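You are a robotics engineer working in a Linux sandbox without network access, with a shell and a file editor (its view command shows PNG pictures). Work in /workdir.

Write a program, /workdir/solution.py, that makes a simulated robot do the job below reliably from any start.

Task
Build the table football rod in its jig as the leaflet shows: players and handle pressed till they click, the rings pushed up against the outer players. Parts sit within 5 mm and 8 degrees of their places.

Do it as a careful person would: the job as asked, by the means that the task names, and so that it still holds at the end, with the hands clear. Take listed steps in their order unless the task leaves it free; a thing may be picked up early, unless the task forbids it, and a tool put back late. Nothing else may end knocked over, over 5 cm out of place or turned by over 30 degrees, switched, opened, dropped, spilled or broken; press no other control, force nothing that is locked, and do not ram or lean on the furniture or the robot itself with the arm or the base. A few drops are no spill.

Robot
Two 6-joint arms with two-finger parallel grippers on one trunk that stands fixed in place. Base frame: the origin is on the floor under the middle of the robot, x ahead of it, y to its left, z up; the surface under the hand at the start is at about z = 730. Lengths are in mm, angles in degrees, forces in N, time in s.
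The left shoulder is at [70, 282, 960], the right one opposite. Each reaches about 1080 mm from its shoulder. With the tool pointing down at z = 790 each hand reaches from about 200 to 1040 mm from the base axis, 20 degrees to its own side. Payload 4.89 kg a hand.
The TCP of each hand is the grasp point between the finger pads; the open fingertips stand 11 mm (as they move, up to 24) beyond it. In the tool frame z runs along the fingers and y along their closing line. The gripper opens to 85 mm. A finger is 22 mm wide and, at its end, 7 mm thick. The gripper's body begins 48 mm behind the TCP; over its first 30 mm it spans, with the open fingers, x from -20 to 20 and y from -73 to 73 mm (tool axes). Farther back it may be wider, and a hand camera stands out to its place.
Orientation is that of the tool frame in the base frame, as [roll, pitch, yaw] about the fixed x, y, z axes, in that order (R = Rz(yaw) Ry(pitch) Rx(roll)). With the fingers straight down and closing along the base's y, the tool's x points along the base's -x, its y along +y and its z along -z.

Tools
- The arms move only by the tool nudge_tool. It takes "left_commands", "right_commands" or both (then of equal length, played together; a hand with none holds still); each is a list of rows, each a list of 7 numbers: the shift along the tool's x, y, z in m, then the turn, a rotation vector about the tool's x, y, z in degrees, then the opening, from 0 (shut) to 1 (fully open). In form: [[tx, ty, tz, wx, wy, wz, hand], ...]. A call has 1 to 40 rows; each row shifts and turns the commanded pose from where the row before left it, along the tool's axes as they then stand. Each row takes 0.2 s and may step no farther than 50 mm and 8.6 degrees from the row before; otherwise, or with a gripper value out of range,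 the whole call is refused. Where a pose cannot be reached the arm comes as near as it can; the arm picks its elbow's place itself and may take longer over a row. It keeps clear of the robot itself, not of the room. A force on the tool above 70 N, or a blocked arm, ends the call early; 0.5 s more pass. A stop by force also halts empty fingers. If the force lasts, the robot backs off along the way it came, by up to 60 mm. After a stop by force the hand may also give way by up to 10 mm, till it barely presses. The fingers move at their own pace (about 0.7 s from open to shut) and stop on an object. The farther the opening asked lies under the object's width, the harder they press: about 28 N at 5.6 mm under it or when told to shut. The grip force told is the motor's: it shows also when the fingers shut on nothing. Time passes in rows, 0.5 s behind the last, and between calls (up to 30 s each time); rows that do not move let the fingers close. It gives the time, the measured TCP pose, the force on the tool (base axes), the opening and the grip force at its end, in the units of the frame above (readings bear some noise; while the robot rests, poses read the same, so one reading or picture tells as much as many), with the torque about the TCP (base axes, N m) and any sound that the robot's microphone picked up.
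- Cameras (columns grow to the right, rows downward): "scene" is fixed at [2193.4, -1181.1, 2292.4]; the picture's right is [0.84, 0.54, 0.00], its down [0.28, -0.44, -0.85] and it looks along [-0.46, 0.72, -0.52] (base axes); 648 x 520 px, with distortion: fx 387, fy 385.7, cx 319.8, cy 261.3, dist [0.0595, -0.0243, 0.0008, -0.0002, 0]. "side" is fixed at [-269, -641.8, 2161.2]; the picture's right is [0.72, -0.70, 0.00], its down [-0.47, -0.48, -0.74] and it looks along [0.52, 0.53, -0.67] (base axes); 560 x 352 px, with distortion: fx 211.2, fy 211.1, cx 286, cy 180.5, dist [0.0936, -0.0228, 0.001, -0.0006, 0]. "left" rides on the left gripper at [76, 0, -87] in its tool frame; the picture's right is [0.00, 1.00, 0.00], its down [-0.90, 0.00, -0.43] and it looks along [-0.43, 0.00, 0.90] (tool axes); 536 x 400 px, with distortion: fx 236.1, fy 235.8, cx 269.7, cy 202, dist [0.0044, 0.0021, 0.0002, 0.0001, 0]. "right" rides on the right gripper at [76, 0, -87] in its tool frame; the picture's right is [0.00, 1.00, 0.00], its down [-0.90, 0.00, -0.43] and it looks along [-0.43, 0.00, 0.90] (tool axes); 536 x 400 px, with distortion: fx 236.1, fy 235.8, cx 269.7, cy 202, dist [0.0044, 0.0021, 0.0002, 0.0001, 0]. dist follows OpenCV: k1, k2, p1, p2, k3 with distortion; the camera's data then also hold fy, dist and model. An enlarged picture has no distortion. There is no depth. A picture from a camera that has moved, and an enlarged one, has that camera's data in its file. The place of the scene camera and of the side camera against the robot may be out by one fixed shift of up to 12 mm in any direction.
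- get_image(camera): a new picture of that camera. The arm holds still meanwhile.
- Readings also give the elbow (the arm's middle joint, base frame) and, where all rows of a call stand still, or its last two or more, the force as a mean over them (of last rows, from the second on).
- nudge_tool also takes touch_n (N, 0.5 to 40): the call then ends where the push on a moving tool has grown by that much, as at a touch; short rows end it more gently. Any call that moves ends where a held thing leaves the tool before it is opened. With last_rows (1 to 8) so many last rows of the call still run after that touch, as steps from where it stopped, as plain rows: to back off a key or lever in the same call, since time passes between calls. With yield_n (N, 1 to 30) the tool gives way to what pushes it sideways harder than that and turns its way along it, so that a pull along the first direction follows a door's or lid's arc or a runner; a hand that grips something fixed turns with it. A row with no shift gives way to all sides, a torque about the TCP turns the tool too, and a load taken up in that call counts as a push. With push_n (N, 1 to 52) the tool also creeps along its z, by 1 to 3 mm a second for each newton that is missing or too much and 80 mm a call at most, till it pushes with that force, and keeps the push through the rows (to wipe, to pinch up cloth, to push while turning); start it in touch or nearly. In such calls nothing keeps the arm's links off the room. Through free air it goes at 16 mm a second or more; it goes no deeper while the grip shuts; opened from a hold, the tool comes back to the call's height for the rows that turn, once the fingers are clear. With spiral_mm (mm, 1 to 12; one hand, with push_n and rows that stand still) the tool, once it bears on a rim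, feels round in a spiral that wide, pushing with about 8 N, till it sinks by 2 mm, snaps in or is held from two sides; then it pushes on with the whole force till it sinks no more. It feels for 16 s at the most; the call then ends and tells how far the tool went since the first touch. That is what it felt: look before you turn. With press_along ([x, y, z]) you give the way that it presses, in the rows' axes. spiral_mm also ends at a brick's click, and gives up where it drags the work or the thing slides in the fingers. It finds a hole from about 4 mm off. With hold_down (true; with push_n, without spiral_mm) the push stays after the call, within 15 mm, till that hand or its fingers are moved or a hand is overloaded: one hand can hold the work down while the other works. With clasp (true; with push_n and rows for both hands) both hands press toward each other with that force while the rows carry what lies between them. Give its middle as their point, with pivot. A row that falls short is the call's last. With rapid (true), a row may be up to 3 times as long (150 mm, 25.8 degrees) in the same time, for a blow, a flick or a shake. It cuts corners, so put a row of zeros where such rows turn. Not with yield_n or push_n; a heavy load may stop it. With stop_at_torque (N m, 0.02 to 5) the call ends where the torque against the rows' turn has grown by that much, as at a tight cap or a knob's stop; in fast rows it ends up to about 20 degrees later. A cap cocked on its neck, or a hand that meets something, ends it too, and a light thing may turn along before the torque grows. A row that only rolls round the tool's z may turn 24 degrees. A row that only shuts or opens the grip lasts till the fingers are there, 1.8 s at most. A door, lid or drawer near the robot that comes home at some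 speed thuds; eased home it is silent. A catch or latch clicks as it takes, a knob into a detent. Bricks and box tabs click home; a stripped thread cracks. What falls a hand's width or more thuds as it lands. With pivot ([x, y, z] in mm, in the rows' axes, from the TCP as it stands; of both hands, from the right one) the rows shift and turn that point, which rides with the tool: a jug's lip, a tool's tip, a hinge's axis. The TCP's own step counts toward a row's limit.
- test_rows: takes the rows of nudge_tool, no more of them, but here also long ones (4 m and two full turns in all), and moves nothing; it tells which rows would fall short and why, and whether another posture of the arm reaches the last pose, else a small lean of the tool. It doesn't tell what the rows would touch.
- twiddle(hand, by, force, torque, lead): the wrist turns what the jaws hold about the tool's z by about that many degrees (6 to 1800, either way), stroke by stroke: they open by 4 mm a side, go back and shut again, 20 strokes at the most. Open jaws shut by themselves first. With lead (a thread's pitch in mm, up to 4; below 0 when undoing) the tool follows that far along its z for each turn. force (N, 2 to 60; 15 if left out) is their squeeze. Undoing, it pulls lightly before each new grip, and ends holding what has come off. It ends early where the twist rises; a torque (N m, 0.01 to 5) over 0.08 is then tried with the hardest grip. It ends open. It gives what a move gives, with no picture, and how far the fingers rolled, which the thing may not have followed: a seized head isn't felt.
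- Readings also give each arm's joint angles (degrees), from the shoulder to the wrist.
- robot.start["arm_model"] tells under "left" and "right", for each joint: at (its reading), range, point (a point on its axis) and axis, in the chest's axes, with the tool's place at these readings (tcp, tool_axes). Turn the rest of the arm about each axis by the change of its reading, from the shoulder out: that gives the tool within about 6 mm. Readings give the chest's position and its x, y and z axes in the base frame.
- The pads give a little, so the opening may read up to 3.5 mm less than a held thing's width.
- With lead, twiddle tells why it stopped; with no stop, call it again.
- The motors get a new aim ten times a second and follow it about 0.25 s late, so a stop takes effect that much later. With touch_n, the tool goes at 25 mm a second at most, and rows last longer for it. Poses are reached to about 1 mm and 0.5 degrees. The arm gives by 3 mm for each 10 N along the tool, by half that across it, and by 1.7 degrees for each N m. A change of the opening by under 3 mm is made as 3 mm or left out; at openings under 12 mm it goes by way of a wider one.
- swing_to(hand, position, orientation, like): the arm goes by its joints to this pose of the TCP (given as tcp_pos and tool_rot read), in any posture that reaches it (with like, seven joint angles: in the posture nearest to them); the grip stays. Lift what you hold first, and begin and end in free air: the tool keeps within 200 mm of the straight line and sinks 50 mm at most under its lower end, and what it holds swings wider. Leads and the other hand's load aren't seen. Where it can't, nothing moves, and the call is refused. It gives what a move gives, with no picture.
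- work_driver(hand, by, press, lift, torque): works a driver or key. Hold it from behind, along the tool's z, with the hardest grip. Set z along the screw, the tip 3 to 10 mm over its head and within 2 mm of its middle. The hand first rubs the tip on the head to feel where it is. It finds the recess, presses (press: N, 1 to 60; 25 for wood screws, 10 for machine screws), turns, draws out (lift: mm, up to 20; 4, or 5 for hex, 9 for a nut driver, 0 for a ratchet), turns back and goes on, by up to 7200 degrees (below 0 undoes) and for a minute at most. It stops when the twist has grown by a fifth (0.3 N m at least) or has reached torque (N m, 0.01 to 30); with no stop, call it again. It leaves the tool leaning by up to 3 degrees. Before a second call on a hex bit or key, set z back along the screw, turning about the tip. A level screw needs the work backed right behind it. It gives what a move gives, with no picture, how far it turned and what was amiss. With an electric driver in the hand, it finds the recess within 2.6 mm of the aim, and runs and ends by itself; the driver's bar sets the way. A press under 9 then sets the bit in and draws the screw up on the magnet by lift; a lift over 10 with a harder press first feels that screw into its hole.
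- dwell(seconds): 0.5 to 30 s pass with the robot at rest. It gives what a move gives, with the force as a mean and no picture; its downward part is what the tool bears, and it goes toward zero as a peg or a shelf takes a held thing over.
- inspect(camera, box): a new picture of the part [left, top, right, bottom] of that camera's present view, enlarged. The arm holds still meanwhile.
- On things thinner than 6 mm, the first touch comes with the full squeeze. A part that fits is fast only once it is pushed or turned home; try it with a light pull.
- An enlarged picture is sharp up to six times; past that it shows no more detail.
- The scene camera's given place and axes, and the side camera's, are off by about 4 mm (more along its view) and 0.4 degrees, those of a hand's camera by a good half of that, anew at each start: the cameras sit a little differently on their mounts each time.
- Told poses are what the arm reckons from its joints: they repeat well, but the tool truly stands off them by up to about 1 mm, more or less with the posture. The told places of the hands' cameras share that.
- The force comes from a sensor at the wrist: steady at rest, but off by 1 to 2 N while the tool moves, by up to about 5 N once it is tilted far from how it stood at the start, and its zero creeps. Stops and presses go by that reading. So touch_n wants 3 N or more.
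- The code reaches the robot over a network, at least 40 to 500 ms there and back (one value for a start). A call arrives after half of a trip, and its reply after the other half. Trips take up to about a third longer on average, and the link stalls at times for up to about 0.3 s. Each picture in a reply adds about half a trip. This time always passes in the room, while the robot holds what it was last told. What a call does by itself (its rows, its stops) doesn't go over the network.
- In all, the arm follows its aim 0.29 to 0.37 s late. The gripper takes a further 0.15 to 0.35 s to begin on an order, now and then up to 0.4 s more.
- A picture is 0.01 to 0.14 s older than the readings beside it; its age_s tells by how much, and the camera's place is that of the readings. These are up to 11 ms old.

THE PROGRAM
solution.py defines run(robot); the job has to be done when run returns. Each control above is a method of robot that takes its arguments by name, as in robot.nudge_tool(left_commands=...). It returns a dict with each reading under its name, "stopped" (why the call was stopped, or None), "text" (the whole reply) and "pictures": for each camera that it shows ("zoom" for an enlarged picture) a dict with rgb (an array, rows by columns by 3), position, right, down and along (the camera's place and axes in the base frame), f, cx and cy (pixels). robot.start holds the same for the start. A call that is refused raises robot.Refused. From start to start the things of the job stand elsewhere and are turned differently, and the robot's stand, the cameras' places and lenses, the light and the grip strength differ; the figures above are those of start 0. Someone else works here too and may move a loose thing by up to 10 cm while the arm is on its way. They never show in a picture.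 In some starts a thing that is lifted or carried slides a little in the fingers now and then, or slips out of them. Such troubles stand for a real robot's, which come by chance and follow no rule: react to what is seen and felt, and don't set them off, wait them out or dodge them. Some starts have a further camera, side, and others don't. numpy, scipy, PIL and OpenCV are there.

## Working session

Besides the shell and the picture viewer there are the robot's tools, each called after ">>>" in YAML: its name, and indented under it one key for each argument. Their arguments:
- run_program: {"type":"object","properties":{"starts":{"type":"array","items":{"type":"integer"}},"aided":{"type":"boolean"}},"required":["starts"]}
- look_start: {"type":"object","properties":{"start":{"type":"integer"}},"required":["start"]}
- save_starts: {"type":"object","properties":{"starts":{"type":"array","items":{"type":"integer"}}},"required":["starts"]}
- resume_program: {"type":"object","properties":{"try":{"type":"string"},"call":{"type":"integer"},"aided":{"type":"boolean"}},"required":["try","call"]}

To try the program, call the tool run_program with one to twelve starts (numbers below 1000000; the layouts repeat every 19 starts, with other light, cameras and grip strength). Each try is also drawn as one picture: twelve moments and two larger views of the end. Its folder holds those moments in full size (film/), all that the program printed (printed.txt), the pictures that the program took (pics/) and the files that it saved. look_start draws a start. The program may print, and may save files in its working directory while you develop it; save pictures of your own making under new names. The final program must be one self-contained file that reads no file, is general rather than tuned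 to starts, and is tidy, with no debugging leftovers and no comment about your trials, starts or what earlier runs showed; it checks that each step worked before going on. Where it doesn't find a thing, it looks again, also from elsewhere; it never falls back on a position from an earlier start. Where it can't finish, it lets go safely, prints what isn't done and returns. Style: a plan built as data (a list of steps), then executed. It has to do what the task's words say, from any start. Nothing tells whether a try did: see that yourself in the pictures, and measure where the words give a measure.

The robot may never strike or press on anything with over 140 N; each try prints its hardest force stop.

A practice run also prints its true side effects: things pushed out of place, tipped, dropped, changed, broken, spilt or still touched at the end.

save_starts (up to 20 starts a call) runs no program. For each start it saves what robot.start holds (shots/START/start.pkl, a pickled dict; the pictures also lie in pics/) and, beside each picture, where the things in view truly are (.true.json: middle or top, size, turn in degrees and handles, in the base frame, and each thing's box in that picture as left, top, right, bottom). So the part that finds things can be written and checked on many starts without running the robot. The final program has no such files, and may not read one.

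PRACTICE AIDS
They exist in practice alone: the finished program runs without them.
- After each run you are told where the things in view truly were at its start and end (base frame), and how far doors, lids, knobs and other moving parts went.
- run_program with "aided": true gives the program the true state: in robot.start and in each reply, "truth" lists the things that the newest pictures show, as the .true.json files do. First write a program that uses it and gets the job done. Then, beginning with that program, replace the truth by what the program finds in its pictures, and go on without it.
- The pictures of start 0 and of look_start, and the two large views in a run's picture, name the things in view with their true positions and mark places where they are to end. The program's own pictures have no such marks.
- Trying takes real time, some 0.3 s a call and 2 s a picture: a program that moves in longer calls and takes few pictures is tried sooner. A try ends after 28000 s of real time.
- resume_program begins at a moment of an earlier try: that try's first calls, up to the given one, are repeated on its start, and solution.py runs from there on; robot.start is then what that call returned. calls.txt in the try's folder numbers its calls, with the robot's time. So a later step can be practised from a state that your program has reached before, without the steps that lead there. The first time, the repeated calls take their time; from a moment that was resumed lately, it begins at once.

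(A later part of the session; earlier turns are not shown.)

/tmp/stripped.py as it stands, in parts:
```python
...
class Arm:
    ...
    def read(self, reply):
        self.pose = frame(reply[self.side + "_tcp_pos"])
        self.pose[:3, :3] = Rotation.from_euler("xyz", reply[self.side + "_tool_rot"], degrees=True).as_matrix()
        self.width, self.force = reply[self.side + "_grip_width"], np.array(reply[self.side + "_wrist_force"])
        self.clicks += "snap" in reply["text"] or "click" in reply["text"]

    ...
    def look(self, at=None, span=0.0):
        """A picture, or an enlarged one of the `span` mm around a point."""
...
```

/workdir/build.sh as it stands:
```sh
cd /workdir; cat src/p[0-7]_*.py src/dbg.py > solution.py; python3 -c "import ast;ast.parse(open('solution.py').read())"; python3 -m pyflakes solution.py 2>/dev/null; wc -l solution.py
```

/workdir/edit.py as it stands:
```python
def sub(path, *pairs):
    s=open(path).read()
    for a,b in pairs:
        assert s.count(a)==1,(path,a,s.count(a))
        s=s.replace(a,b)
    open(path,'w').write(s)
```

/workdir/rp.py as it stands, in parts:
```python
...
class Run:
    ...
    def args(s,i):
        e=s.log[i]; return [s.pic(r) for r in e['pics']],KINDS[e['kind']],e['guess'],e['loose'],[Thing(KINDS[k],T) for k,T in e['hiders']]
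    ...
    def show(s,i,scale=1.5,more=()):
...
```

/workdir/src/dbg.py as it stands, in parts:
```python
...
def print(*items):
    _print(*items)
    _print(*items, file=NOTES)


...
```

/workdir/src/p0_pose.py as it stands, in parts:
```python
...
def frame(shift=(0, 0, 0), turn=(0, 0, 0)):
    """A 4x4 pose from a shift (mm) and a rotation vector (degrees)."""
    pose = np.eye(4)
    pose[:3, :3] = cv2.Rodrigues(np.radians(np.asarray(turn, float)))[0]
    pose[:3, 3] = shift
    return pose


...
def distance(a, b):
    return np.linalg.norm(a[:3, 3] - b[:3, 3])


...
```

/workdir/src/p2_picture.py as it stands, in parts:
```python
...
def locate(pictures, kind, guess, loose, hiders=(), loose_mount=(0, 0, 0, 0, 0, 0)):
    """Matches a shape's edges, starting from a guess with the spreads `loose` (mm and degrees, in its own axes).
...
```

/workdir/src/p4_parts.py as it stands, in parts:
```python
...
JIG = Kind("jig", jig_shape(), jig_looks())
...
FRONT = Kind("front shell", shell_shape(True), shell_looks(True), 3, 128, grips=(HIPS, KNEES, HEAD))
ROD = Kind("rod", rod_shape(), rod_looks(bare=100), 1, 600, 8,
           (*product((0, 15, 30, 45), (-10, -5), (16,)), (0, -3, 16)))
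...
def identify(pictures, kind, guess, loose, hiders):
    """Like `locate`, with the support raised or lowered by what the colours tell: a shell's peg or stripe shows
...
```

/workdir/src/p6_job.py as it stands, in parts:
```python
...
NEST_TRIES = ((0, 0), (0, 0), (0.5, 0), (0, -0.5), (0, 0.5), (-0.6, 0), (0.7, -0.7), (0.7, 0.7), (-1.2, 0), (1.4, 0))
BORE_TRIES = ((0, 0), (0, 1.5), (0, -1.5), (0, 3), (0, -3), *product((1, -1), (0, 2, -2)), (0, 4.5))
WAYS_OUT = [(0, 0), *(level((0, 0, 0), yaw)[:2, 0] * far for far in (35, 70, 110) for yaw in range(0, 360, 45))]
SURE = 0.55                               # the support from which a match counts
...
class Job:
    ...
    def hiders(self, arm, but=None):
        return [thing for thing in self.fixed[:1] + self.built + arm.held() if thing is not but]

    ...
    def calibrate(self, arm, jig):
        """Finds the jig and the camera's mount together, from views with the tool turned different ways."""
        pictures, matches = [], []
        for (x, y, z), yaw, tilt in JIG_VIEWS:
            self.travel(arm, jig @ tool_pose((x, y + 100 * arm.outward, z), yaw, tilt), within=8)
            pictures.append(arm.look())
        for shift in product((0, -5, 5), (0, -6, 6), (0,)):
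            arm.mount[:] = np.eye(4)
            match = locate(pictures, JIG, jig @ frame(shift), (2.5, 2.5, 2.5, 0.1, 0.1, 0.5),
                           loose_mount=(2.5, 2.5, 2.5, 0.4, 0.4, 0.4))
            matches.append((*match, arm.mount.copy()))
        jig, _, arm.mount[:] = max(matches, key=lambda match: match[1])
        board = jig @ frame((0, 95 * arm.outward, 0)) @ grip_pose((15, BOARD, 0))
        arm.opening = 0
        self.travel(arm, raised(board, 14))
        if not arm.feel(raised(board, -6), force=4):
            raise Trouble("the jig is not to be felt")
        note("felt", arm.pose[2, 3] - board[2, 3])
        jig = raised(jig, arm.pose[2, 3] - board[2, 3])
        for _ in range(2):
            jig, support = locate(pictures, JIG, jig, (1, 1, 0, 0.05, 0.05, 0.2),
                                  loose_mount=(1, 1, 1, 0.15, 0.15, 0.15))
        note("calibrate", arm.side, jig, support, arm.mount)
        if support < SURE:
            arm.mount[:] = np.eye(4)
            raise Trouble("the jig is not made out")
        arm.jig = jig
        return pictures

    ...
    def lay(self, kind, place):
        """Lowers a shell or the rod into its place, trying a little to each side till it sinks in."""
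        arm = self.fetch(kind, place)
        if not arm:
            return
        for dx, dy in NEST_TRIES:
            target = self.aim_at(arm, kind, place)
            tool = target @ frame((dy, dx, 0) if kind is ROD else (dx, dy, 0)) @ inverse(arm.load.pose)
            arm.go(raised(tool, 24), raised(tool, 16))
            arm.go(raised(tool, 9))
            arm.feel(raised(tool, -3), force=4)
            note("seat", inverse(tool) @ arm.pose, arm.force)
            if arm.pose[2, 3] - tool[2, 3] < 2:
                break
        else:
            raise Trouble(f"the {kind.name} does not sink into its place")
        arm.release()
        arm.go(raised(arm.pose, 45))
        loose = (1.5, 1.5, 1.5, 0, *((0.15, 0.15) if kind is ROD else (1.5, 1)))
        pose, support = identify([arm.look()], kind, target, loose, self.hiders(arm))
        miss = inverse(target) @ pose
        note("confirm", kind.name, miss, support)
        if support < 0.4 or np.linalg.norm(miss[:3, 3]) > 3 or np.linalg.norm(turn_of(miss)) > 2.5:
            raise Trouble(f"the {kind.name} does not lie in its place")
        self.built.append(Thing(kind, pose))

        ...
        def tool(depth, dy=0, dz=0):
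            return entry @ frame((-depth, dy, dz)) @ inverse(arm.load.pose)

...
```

View /workdir/runs/038_start107/film.png

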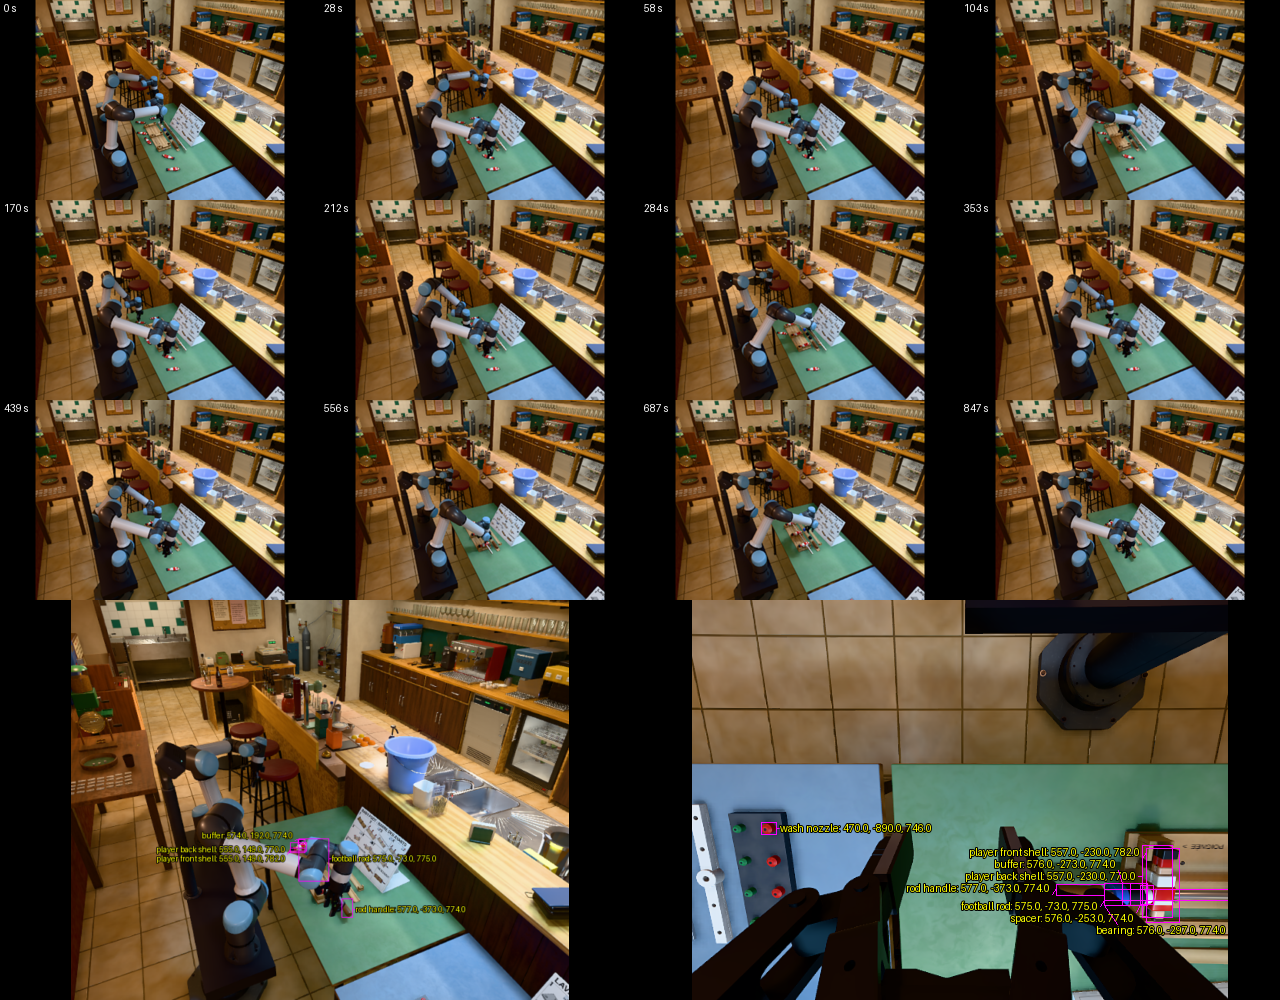

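```bash
cd /workdir && sed -n '/STEP thread the right buffer/,/STEP put the handle/p' runs/038_start101/notes.txt | cut -c1-170; echo =====; grep "STEP\|^seat\|^enter\|^slide\|^press\|^confirm" runs/038_start102/notes.txt | cut -c1-130; grep -h -B8 "confirm back shell.* 0.46" runs/038*/notes.txt | cut -c1-150; grep -l "confirm back shell.* 0.46" runs/038*/notes.txt
```

```text
STEP thread the right buffer
look buffer (0.1 -0.1 0.4 | 0.0 0.0 0.0) 1.10
look buffer (0.4 -0.0 0.2 | 0.0 0.0 0.1) 1.05
grasp right (522.6 -189.4 767.3 | -127.1 -127.3 0.1) 32.50 hold (-0.0 0.0 15.6 | 0.0 180.0 0.0) 0.00
      TRUE buffer [425.0, -451.0, 773.0] -1.00 90 [755.0, 792.0]
load buffer (-0.4 0.6 -0.6 | -0.0 -0.5 -0.1) 0.88 wide (-0.2 0.6 -1.1 | 0.0 -0.6 -0.1) 0.87
rod (-2.3 0.6 -0.0 | -0.0 -0.0 0.0) 0.99
enter 0 0 (11.5 0.0 0.3 | -0.1 0.1 -0.1) [-0.2 -0.1 -0.7]
      TRUE buffer [425.0, -426.0, 774.0] 5.00 90 [756.0, 792.0]
load buffer (0.0 -0.4 -0.1 | -0.0 0.0 0.0) 0.82 wide (0.1 -0.4 -0.2 | 0.0 0.1 0.0) 0.81
slide (-72.9 0.1 -1.2 | -0.0 0.0 -0.0) [-0.3 0.8 0.4]
slide (-66.6 0.1 -1.0 | -0.0 0.0 -0.0) [-0.5 0.7 0.8]
slide (-60.5 0.4 -1.0 | -0.0 0.0 -0.0) [-1.0 1.0 0.7]
      TRUE buffer [426.0, -385.0, 774.0] 0.00 90 [756.0, 792.0]
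gap buffer (61.2 0.5 -0.7 | 0.1 0.1 0.2) 1.00 0.81
AT call 400 cpu 130.95 MB 585
STEP thread the bearing
look bearing (0.4 -1.2 -0.8 | 0.0 0.0 1.2) 1.12
look bearing (0.0 -0.0 -0.0 | 0.0 0.0 -0.1) 1.07
grasp right (522.4 -47.6 767.2 | 127.2 127.0 0.1) 35.60 hold (2.0 0.0 14.3 | 0.0 180.0 0.0) 0.00
      TRUE bearing [425.0, -447.0, 775.0] -15.00 90 [757.0, 793.0]
load bearing (-0.4 0.2 0.1 | 0.0 -0.1 -0.0) 0.94 wide (-0.4 0.2 0.2 | 0.0 -0.3 -0.0) 0.94
rod (-1.1 0.6 -0.0 | -0.0 -0.0 0.0) 0.99
enter 0 0 (11.9 0.8 0.2 | 0.0 0.3 0.1) [-0.5 -0.6 -0.4]
slide (-0.2 -0.2 -0.1 | 0.0 0.2 0.1) [-0.2 -0.6 -0.7]
      TRUE buffer [426.0, -324.0, 774.0] 0.00 90 [755.0, 792.0]
      TRUE bearing [426.0, -348.0, 774.0] 0.00 90 [754.0, 794.0]
gap bearing (0.4 0.4 -0.6 | -0.0 0.3 -0.1) 0.87 0.87
AT call 420 cpu 132.98 MB 585
STEP put the handle on
=====
STEP find the jig and the parts
STEP lay the left back shell
seat (-0.3 -0.4 -5.9 | 0.1 -0.0 0.2) [0.3 -0.2 1.1]
seat (-0.4 0.0 -0.7 | -0.0 0.1 0.2) [0.3 0.1 0.7]
confirm back shell (-0.4 -0.6 0.4 | -0.0 -0.6 -0.7) 0.89
STEP lay the middle back shell
seat (0.2 0.3 -5.6 | -0.2 -0.5 -0.2) [-0.2 0.5 0.1]
seat (0.2 -0.1 -0.3 | -0.2 -0.3 -0.2) [-0.1 0.8 1.0]
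confirm back shell (-1.1 -0.6 0.7 | -0.0 -0.1 -0.7) 0.78
STEP lay the right back shell
seat (-0.5 0.4 -0.4 | 0.0 -0.2 0.2) [-0.1 0.3 0.7]
confirm back shell (-0.6 -0.2 0.5 | 0.0 -0.7 -0.3) 0.68
STEP lay the rod
seat (-0.1 0.3 0.6 | -0.1 -0.2 -0.1) [-0.5 0.7 -2.0]
confirm rod (-0.2 0.1 -1.4 | -0.0 0.0 -0.0) 0.86
STEP lay the left front shell
seat (-0.3 0.3 -1.5 | 0.1 0.0 -0.1) [0.0 0.2 1.1]
confirm front shell (0.1 0.3 1.4 | -0.0 -0.3 0.1) 0.89
STEP press the left player shut
press from 1.23
press True 0.03
STEP lay the middle front shell
seat (-0.4 -0.2 -4.5 | 0.2 -0.1 -0.1) [0.3 0.4 0.7]
seat (-0.1 -0.3 -1.8 | 0.1 0.0 -0.1) [-0.1 0.6 2.3]
confirm front shell (0.3 -0.5 1.3 | -0.0 -1.5 0.1) 0.97
STEP press the middle player shut
press from 1.56
press True 0.26
STEP lay the right front shell
seat (-0.3 -0.3 -2.3 | -0.1 0.2 0.1) [0.1 0.7 1.1]
seat (-0.1 0.5 -2.1 | 0.2 0.3 0.2) [0.3 0.3 1.0]
seat (0.2 -0.4 -2.2 | -0.2 -0.2 0.1) [0.1 0.7 1.5]
seat (-0.4 0.7 -1.9 | 0.1 0.2 0.0) [-0.1 1.0 1.8]
confirm front shell (-0.0 -0.6 1.8 | 0.0 -0.3 -0.0) 1.02
STEP press the right player shut
press from 1.41
press True 0.41
STEP thread the left spacer
enter 0 0 (11.4 -0.7 -0.2 | -0.2 -0.2 0.1) [0.3 1.0 -0.5]
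slide (0.1 -0.8 -0.5 | -0.1 -0.1 0.0) [-0.4 1.7 -0.5]
STEP thread the left buffer
enter 0 0 (1.8 -0.2 0.2 | 0.2 -0.1 0.2) [0.1 1.5 1.0]
enter 0 1.50 (0.5 0.1 -2.0 | -0.4 -0.3 -0.5) [0.2 2.4 0.3]
enter 0 -1.50 (0.7 -0.3 1.8 | -0.0 -0.1 0.1) [0.2 2.5 0.5]
enter 0 3 (0.4 -0.2 -3.0 | -0.1 0.3 0.1) [0.2 2.3 0.1]
enter 0 -3 (0.6 0.1 3.3 | 0.1 -0.2 0.0) [0.3 2.3 0.3]
enter 1 0 (11.5 1.3 0.2 | 0.1 0.1 0.1) [0.4 1.3 0.2]
slide (0.7 -0.6 -0.5 | 0.0 -0.1 -0.0) [0.3 1.2 0.0]
STEP thread the right spacer
enter 0 0 (12.3 0.0 -0.1 | 0.1 0.1 0.3) [0.0 1.1 0.0]
slide (-0.2 -0.1 -0.1 | 0.1 0.0 0.2) [-0.1 1.3 0.2]
STEP thread the right buffer
enter 0 0 (11.9 0.1 -0.2 | 0.0 0.1 0.1) [-0.1 1.5 0.1]
slide (-0.1 -0.9 -0.3 | 0.0 -0.0 0.1) [0.3 0.2 -0.1]
STEP thread the bearing
enter 0 0 (12.2 0.8 0.5 | 0.1 -0.1 0.1) [-0.2 1.0 0.1]
slide (0.0 0.4 -0.2 | 0.1 -0.0 0.0) [-0.2 0.1 -0.2]
STEP put the handle on
enter 0 0 (12.4 0.0 0.0 | 0.0 0.3 0.1) [-0.4 1.3 0.1]
slide (0.1 -0.1 0.4 | 0.0 0.2 0.0) [-0.3 1.1 0.4]
STEP press the handle home
pressed (7.3 0.2 0.2 | 0.0 -0.1 0.1)
STEP push the right rings up
STEP push the left rings up
pressed (7.9 0.2 -0.1 | 0.1 0.1 -0.1)
look back shell (0.4 -0.6 -0.0 | 0.0 0.0 -1.2) 0.78
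look back shell (0.1 0.0 -0.0 | 0.0 0.0 0.1) 0.85
grasp right (602.8 -451.7 756.3 | -87.8 157.1 0.2) 27.90 hold (-15.0 0.0 26.6 | 0.0 180.0 0.0) 0.00
      TRUE player back shell [605.0, -280.0, 794.0] -90.00 1 [784.0, 803.0]
load back shell (0.0 0.0 -0.3 | 0.0 -0.0 -0.1) 0.69 wide (0.8 -0.1 -1.6 | 0.0 -1.2 -0.0) 0.73
target (0.4 0.0 -0.2 | 0.0 0.0 -0.0) 0.66
seat (-0.3 0.2 0.0 | -0.3 -0.2 -0.1) [-0.2 -0.3 1.2]
      TRUE player back shell [606.0, -280.0, 770.0] -90.00 0 [761.0, 779.0]
confirm back shell (-0.4 0.5 0.5 | 0.0 -0.6 0.3) 0.46
runs/038_start105/notes.txt
```

```bash
cd /workdir && export OMP_NUM_THREADS=1 && cat > t27.py <<'E'
from rp import *
import collections
T=collections.defaultdict(lambda:[0,0])
for d in sorted(glob.glob('runs/02[6-9]_start*')+glob.glob('runs/03[0-8]_start*')):
    if not os.path.exists(d+'/notes.txt'): continue
    seq=[]
    L=open(d+'/notes.txt').read().split('\n')
    for l in L+['STEP']:
        if l.startswith('load'): kind=l[5:].split(' (')[0]
        if l.startswith('enter'):
            m=re.match(r'enter (\S+) (\S+) (?:True |False )?\((\S+) (\S+) (\S+)',l); seq.append((kind,m[1],m[2],float(m[3]),float(m[4]),float(m[5])))
        if l.startswith('STEP') and seq:
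            T[seq[0][0]][0]+=1; T[seq[0][0]][1]+=len(seq)>1
            if len(seq)>1: print(d[5:],seq[0][0],[s[1:] for s in seq])
            seq=[]
print(dict(T))
R=Run('038_start105'); I=[i for i,e in enumerate(R.log) if e['by']=='lay' and e['kind']=='back shell']
for i in I: print(i,R.log[i]['out'][1])
cv2.imwrite('v/m.png',np.hstack([R.show(i,1.6) for i in I[1:]])[...,::-1])
E
python3 t27.py
```

```text
026_start10 buffer [('0', '0', 2.7, -0.5, 0.6), ('0', '0', -0.8, 0.4, -0.5), ('1', '0', -1.1, 0.6, -0.3), ('-1', '0', -0.8, -0.7, 0.1), ('0', '1', -0.4, -0.1, -0.8), ('0', '-1', 11.4, -0.1, 2.6)]
026_start13 buffer [('0', '0', 0.8, 0.8, -0.6), ('0', '0', -1.1, -0.4, 0.3), ('1', '0', -1.3, 0.9, -0.4), ('-1', '0', -0.9, -0.8, 0.2), ('0', '1', -1.3, -0.3, -1.3), ('0', '-1', 12.4, 0.4, 1.7)]
026_start13 buffer [('0', '0', 3.0, 0.5, 0.2), ('0', '0', -0.9, -0.0, -0.3), ('1', '0', -0.9, 1.4, 0.2), ('-1', '0', -0.7, -0.6, -0.1), ('0', '1', -0.8, 0.2, -0.9), ('0', '-1', -1.0, 0.1, 0.4), ('1', '1', -1.0, 0.9, -0.4), ('-1', '-1', -1.2, -1.3, 0.8), ('-1', '1', -0.8, -0.8, -1.2), ('1', '-1', -1.2, 1.3, 0.9), ('0', '2', -0.5, 0.6, -2.2), ('0', '-2', 11.2, 0.2, 3.2)]
026_start8 buffer [('0', '0', 0.8, -0.3, 0.0), ('0', '0', -1.3, -0.2, 0.2), ('1', '0', -1.3, 1.0, -0.4), ('-1', '0', -1.4, -1.2, -0.1), ('0', '1', -1.5, -0.0, -1.1), ('0', '-1', -0.2, 0.1, 1.0), ('1', '1', -1.0, 1.0, -0.9), ('-1', '-1', 1.2, -1.4, 2.1), ('-1', '1', 2.6, -1.4, -0.9), ('1', '-1', -1.2, 0.7, 0.7), ('0', '2', -1.1, -0.2, -1.7), ('0', '-2', 12.7, 0.5, 2.4)]
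026_start8 buffer [('0', '0', 2.7, -0.1, 0.1), ('0', '0', -1.1, 0.1, -0.4), ('1', '0', -1.2, 1.0, 0.1), ('-1', '0', -1.5, -1.2, -0.4), ('0', '1', -1.3, 0.1, -0.5), ('0', '-1', 0.5, 0.0, 1.8), ('1', '1', 2.1, 1.2, -0.7), ('-1', '-1', 11.8, -1.1, 1.3)]
026_start8 handle [('0', '0', 0.3, 0.2, -0.3), ('0', '0', -0.2, -0.2, -0.4), ('1', '0', 12.2, 0.8, 0.6)]
026_start9 buffer [('0', '0', 2.3, 0.3, 1.2), ('0', '0', -0.9, -0.2, -0.7), ('1', '0', 1.3, 0.7, 1.0), ('-1', '0', 1.2, -1.3, 0.2), ('0', '1', -0.4, -0.4, -0.7), ('0', '-1', 12.2, 0.6, 1.2)]
026_start9 handle [('0', '0', 0.3, -0.5, 0.4), ('0', '0', 11.5, 0.5, -0.1)]
027_start11 buffer [('0', '0', -3.2, -0.2, 0.0), ('0', '0', -1.3, 0.4, -0.1), ('1', '0', -2.1, 1.0, 0.2), ('-1', '0', -1.4, -0.9, -0.5), ('0', '1', -1.9, -0.1, -1.0), ('0', '-1', -1.5, -0.5, 1.4), ('1', '1', -1.6, 1.6, -1.4), ('-1', '-1', -0.3, -1.5, 1.1), ('-1', '1', -0.8, -0.8, -0.8), ('1', '-1', -0.6, 0.7, 0.6), ('0', '2', -1.0, 0.4, -1.6), ('0', '-2', -0.6, -0.2, 2.1)]
027_start11 buffer [('0', '0', -0.8, 0.6, -0.0), ('0', '0', -2.7, -0.2, 0.2), ('1', '0', -1.2, 1.1, 0.5), ('-1', '0', -1.6, -0.7, -0.1), ('0', '1', -1.1, -0.1, -1.3), ('0', '-1', -0.3, -0.1, 1.2), ('1', '1', -1.3, 0.9, -0.9), ('-1', '-1', -1.6, -1.1, 1.1), ('-1', '1', -1.6, -0.9, -1.1), ('1', '-1', -1.1, 0.8, 0.5), ('0', '2', -1.4, 0.5, -1.6), ('0', '-2', -0.5, -0.5, 1.6)]
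027_start14 buffer [('0', '0', 1.6, -0.4, 1.2), ('0', '0', 3.3, 0.0, 0.1), ('1', '0', -1.1, 1.0, -0.5), ('-1', '0', -0.5, -1.0, -0.5), ('0', '1', -0.5, -0.0, -0.3), ('0', '-1', 11.9, 0.2, 2.4)]
027_start14 buffer [('0', '0', 2.5, 0.5, -0.2), ('0', '0', -1.7, 0.4, -0.1), ('1', '0', -1.0, 0.7, -0.0), ('-1', '0', -1.4, -0.6, -0.2), ('0', '1', -1.5, 0.1, -1.0), ('0', '-1', -1.7, 0.3, 0.2), ('1', '1', -1.5, 1.0, -0.6), ('-1', '-1', -1.2, -1.1, 0.6), ('-1', '1', -1.1, -0.7, -0.7), ('1', '-1', -2.5, 0.8, 0.3), ('0', '2', -1.7, 0.1, -2.2), ('0', '-2', 12.3, -0.1, 2.5)]
027_start14 handle [('0', '0', 0.2, 0.1, -0.3), ('0', '0', 12.4, -0.7, 0.5)]
027_start17 buffer [('0', '0', 1.4, 0.8, -0.2), ('0', '0', -0.9, -0.1, 0.2), ('1', '0', -1.0, 1.0, -1.0), ('-1', '0', -1.4, -0.9, 0.1), ('0', '1', -1.2, -0.3, -0.6), ('0', '-1', 11.6, 0.1, 1.1)]
027_start18 buffer [('0', '0', 1.1, 0.2, 0.7), ('0', '0', -1.0, -0.1, -0.3), ('1', '0', -1.4, 0.9, -0.3), ('-1', '0', -0.6, -1.1, 0.2), ('0', '1', -1.2, 0.0, -1.1), ('0', '-1', -1.1, 0.2, 0.8), ('1', '1', -1.0, 1.1, -0.9), ('-1', '-1', -0.8, -0.9, 1.0), ('-1', '1', -0.7, -1.0, -1.2), ('1', '-1', 0.9, 0.3, 1.8), ('0', '2', 3.2, 0.5, -2.7), ('0', '-2', 11.6, 0.2, 3.8)]
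027_start19 buffer [('0', '0', 0.2, 0.4, -0.1), ('0', '0', -1.6, -0.4, -0.0), ('1', '0', -1.1, 0.8, 0.2), ('-1', '0', -1.1, -1.5, -0.0), ('0', '1', -1.3, -0.0, -1.1), ('0', '-1', -1.3, -0.1, 0.5), ('1', '1', -1.1, 1.1, -0.9), ('-1', '-1', -1.2, -1.5, 0.6), ('-1', '1', -0.9, -0.4, -0.5), ('1', '-1', -1.4, 0.7, 0.8), ('0', '2', -1.6, -0.0, -2.0), ('0', '-2', 11.8, 0.1, 2.2)]
027_start21 buffer [('0', '0', 3.0, -0.1, -0.3), ('0', '0', -0.8, 0.2, 0.1), ('1', '0', -1.0, 1.3, 0.5), ('-1', '0', -0.7, -1.0, 0.8), ('0', '1', -1.0, 0.4, -0.9), ('0', '-1', 11.9, -0.3, 1.0)]
027_start21 handle [('0', '0', -0.1, 0.6, 0.4), ('0', '0', -0.0, -0.2, -0.1), ('1', '0', 11.9, 1.3, -0.0)]
027_start3 buffer [('0', '0', 2.3, 0.2, 0.8), ('0', '0', 1.1, 0.4, -0.4), ('1', '0', 2.3, 2.0, -0.5), ('-1', '0', 1.9, -1.0, 0.2), ('0', '1', 1.9, -0.1, -0.9), ('0', '-1', 2.2, 0.2, 0.6), ('1', '1', 1.7, 1.6, -1.6), ('-1', '-1', 1.7, -1.1, 0.9), ('-1', '1', 1.1, -1.0, -0.9), ('1', '-1', 2.2, 1.6, 0.3), ('0', '2', 2.5, -0.1, -1.6), ('0', '-2', 2.0, -0.6, 1.5)]
027_start3 buffer [('0', '0', 2.4, 0.3, -0.2), ('0', '0', 2.0, -0.1, 0.1), ('1', '0', 1.7, 1.0, -0.2), ('-1', '0', 1.7, -0.9, -0.3), ('0', '1', 1.9, 0.1, -1.0), ('0', '-1', 1.8, 0.3, 1.1), ('1', '1', 2.2, 0.9, -1.6), ('-1', '-1', 1.6, -0.7, 1.0), ('-1', '1', 2.2, -1.0, -1.3), ('1', '-1', 1.3, 1.0, 0.9), ('0', '2', 3.6, -0.2, -2.7), ('0', '-2', 1.8, 0.3, 2.3)]
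032_start16 handle [('0', '0', -0.0, -0.1, 0.0), ('0', '1.50', 0.1, 0.2, -1.8), ('0', '-1.50', 0.1, -0.2, 1.6), ('0', '3', -1.0, 0.5, -3.2), ('0', '-3', 11.9, -0.3, 2.6)]
035_start19 buffer [('0', '0', 4.3, 0.1, 0.1), ('0', '1.50', 11.9, 0.2, -1.6)]
038_start102 buffer [('0', '0', 1.8, -0.2, 0.2), ('0', '1.50', 0.5, 0.1, -2.0), ('0', '-1.50', 0.7, -0.3, 1.8), ('0', '3', 0.4, -0.2, -3.0), ('0', '-3', 0.6, 0.1, 3.3), ('1', '0', 11.5, 1.3, 0.2)]
038_start103 handle [('0', '0', -0.5, 0.3, 0.0), ('0', '1.50', 0.3, 0.2, -1.8), ('0', '-1.50', 12.0, 0.3, 1.0)]
038_start105 bearing [('0', '0', -0.6, -0.4, 0.0), ('0', '1.50', -0.7, 0.1, -2.0), ('0', '-1.50', 12.3, -0.1, 1.8)]
038_start106 spacer [('0', '0', 3.3, 0.3, 0.8), ('0', '1.50', 11.7, -0.2, -0.9)]
038_start106 buffer [('0', '0', 0.7, 0.4, 1.0), ('0', '1.50', 11.7, -0.1, -1.3)]
{'spacer': [53, 1], 'buffer': [55, 19], 'bearing': [24, 1], 'handle': [24, 6]}
60 0.77655428647995
66 0.7212482690811157
72 0.5685383081436157
```

View /workdir/v/m.png

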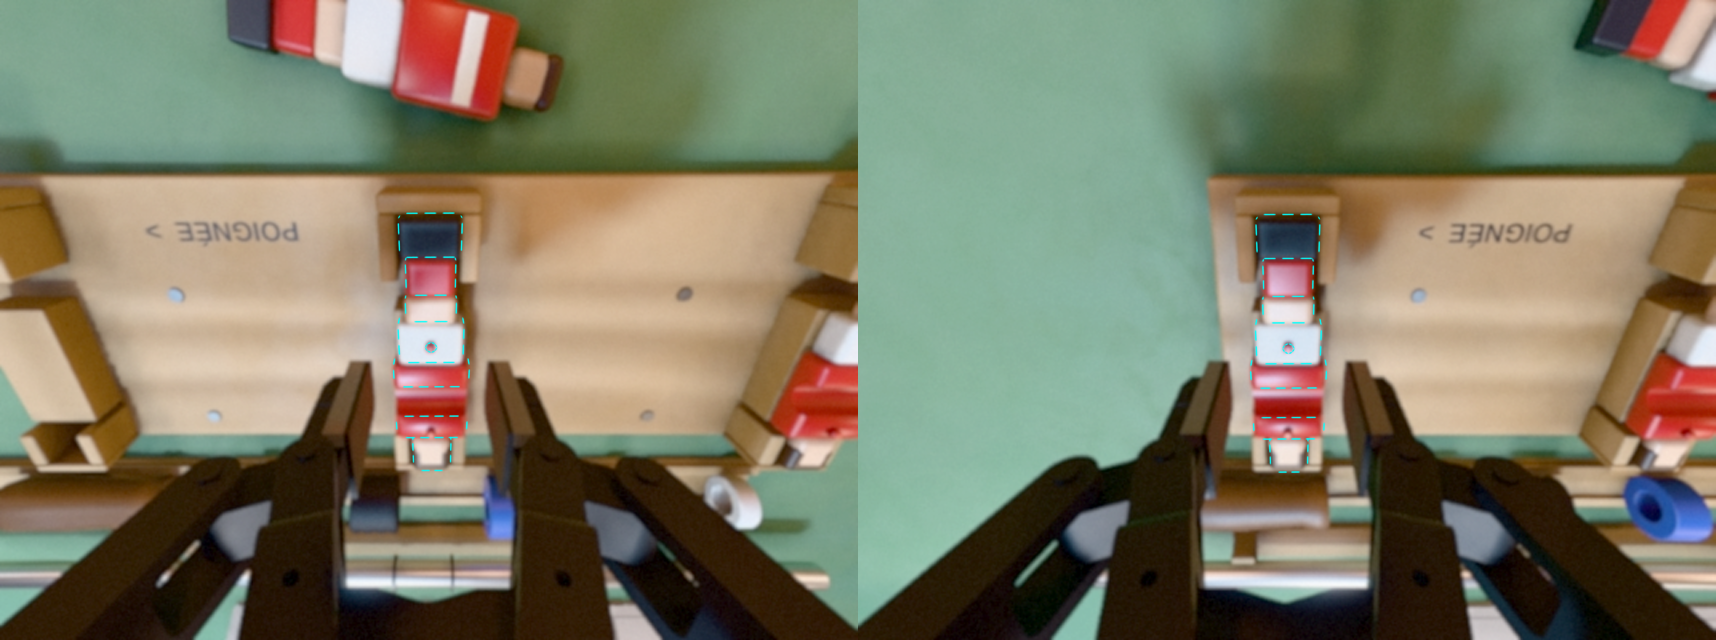

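```bash
cd /workdir && export OMP_NUM_THREADS=1 && grep -H "^calibrate" runs/02[2-9]*/notes.txt runs/03*/notes.txt | sed -E 's/runs\/([0-9]+_start[0-9]+)\/notes.txt:calibrate ([a-z]+) \(.*\) ([0-9.]+) \(.*/\3 \1 \2/' | sort | head -14 | tr '\n' ';'; echo; cat > t28.py <<'E'
from rp import *
for name in ('038_start105','038_start102','038_start100'):
    R=Run(name); I=[i for i,e in enumerate(R.log) if e['by']=='calibrate']
    print(name,[round(R.log[i]['out'][1],2) for i in I])
    for i in (I[10],I[21]):
        pics,kind,guess,loose,hid=R.args(i); m=pics[0].mount
        for p in pics: p.mount=m
        m0=m.copy(); out=[]
        for sh in ((0,0,0),(6,0,0),(0,7,0),(0,-14,0),(-20,0,0),(0,30,0),(0,190,0)):
            m[:]=m0; pose,s=locate(pics,JIG,guess@frame(sh),(1,1,0,.05,.05,.2),loose_mount=(1,1,1,.15,.15,.15)); out.append('%.2f(%.0f)'%(s,distance(pose,guess)))
        print('  ',out)
E
python3 t28.py
```

```text
0.42 026_start11 left;0.44 026_start11 left;0.45 026_start11 left;0.63 038_start105 right;0.68 038_start103 left;0.69 026_start12 left;0.70 022_start4 left;0.71 022_start4 right;0.71 027_start18 right;0.71 034_start4 left;0.71 038_start100 left;0.72 031_start16 right;0.73 022_start5 right;0.73 026_start12 right;
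038_start105 [0.82, 0.82, 0.82, 0.82, 0.82, 0.82, 0.82, 0.82, 0.82, 0.81, 0.81, 0.64, 0.63, 0.64, 0.64, 0.48, 0.63, 0.64, 0.64, 0.44, 0.64, 0.63]
   ['0.81(0)', '0.61(2)', '0.47(7)', '0.35(14)', '0.25(20)', '0.34(33)', '0.62(190)']
   ['0.63(0)', '0.49(1)', '0.44(8)', '0.28(14)', '0.23(19)', '0.28(32)', '0.48(189)']
038_start102 [0.85, 0.47, 0.85, 0.85, 0.48, 0.85, 0.59, 0.38, 0.85, 0.85, 0.85, 0.77, 0.77, 0.77, 0.77, 0.78, 0.59, 0.78, 0.77, 0.77, 0.77, 0.77]
   ['0.85(0)', '0.35(7)', '0.50(7)', '0.36(14)', '0.25(20)', '0.36(33)', '0.62(190)']
   ['0.77(0)', '0.31(7)', '0.46(7)', '0.33(14)', '0.24(19)', '0.32(33)', '0.55(190)']
038_start100 [0.72, 0.42, 0.7, 0.71, 0.42, 0.72, 0.71, 0.42, 0.7, 0.71, 0.71, 0.81, 0.81, 0.48, 0.81, 0.81, 0.48, 0.82, 0.82, 0.48, 0.81, 0.81]
   ['0.71(0)', '0.56(1)', '0.44(7)', '0.32(14)', '0.23(19)', '0.33(33)', '0.54(190)']
   ['0.81(0)', '0.32(7)', '0.49(7)', '0.35(14)', '0.25(19)', '0.35(33)', '0.61(190)']
```

```bash
cd /workdir && python3 - <<'E'
from edit import sub
sub('src/p6_job.py',
('''BORE_TRIES = ((0, 0), (0, 1.5), (0, -1.5), (0, 3), (0, -3), *product((1, -1), (0, 2, -2)), (0, 4.5))''',
'''BORE_TRIES = ((0, 0), (0, 1.5), (0, -1.5), (1, 0), (-1, 0), (0, 3), (0, -3), *product((1, -1), (2, -2)), (0, 4.5))'''),
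('''        if support < SURE:
            arm.mount[:] = np.eye(4)''','''        if support < 0.5:
            arm.mount[:] = np.eye(4)'''),
('''            if arm.pose[2, 3] - tool[2, 3] < 2:
''','''            if arm.pose[2, 3] - tool[2, 3] < (2.5 if kind is FRONT else 2):    # a front shell rests on the pegs
'''),
('''        pose, support = identify([arm.look()], kind, target, loose, self.hiders(arm))
''','''        picture = arm.look() if kind is ROD else arm.look(target[:3, 3], 100)
        pose, support = identify([picture], kind, target, loose, self.hiders(arm))
'''))
E
bash final.sh; bash build.sh
```

```text
1526 lines; notes left: 0
UNUSED in module {'CELL', 'CORNER', 'SIZE', 'flat_looks', 'cost', 'length', 'vital', 'direct', 'grips'}
1712 solution.py
```

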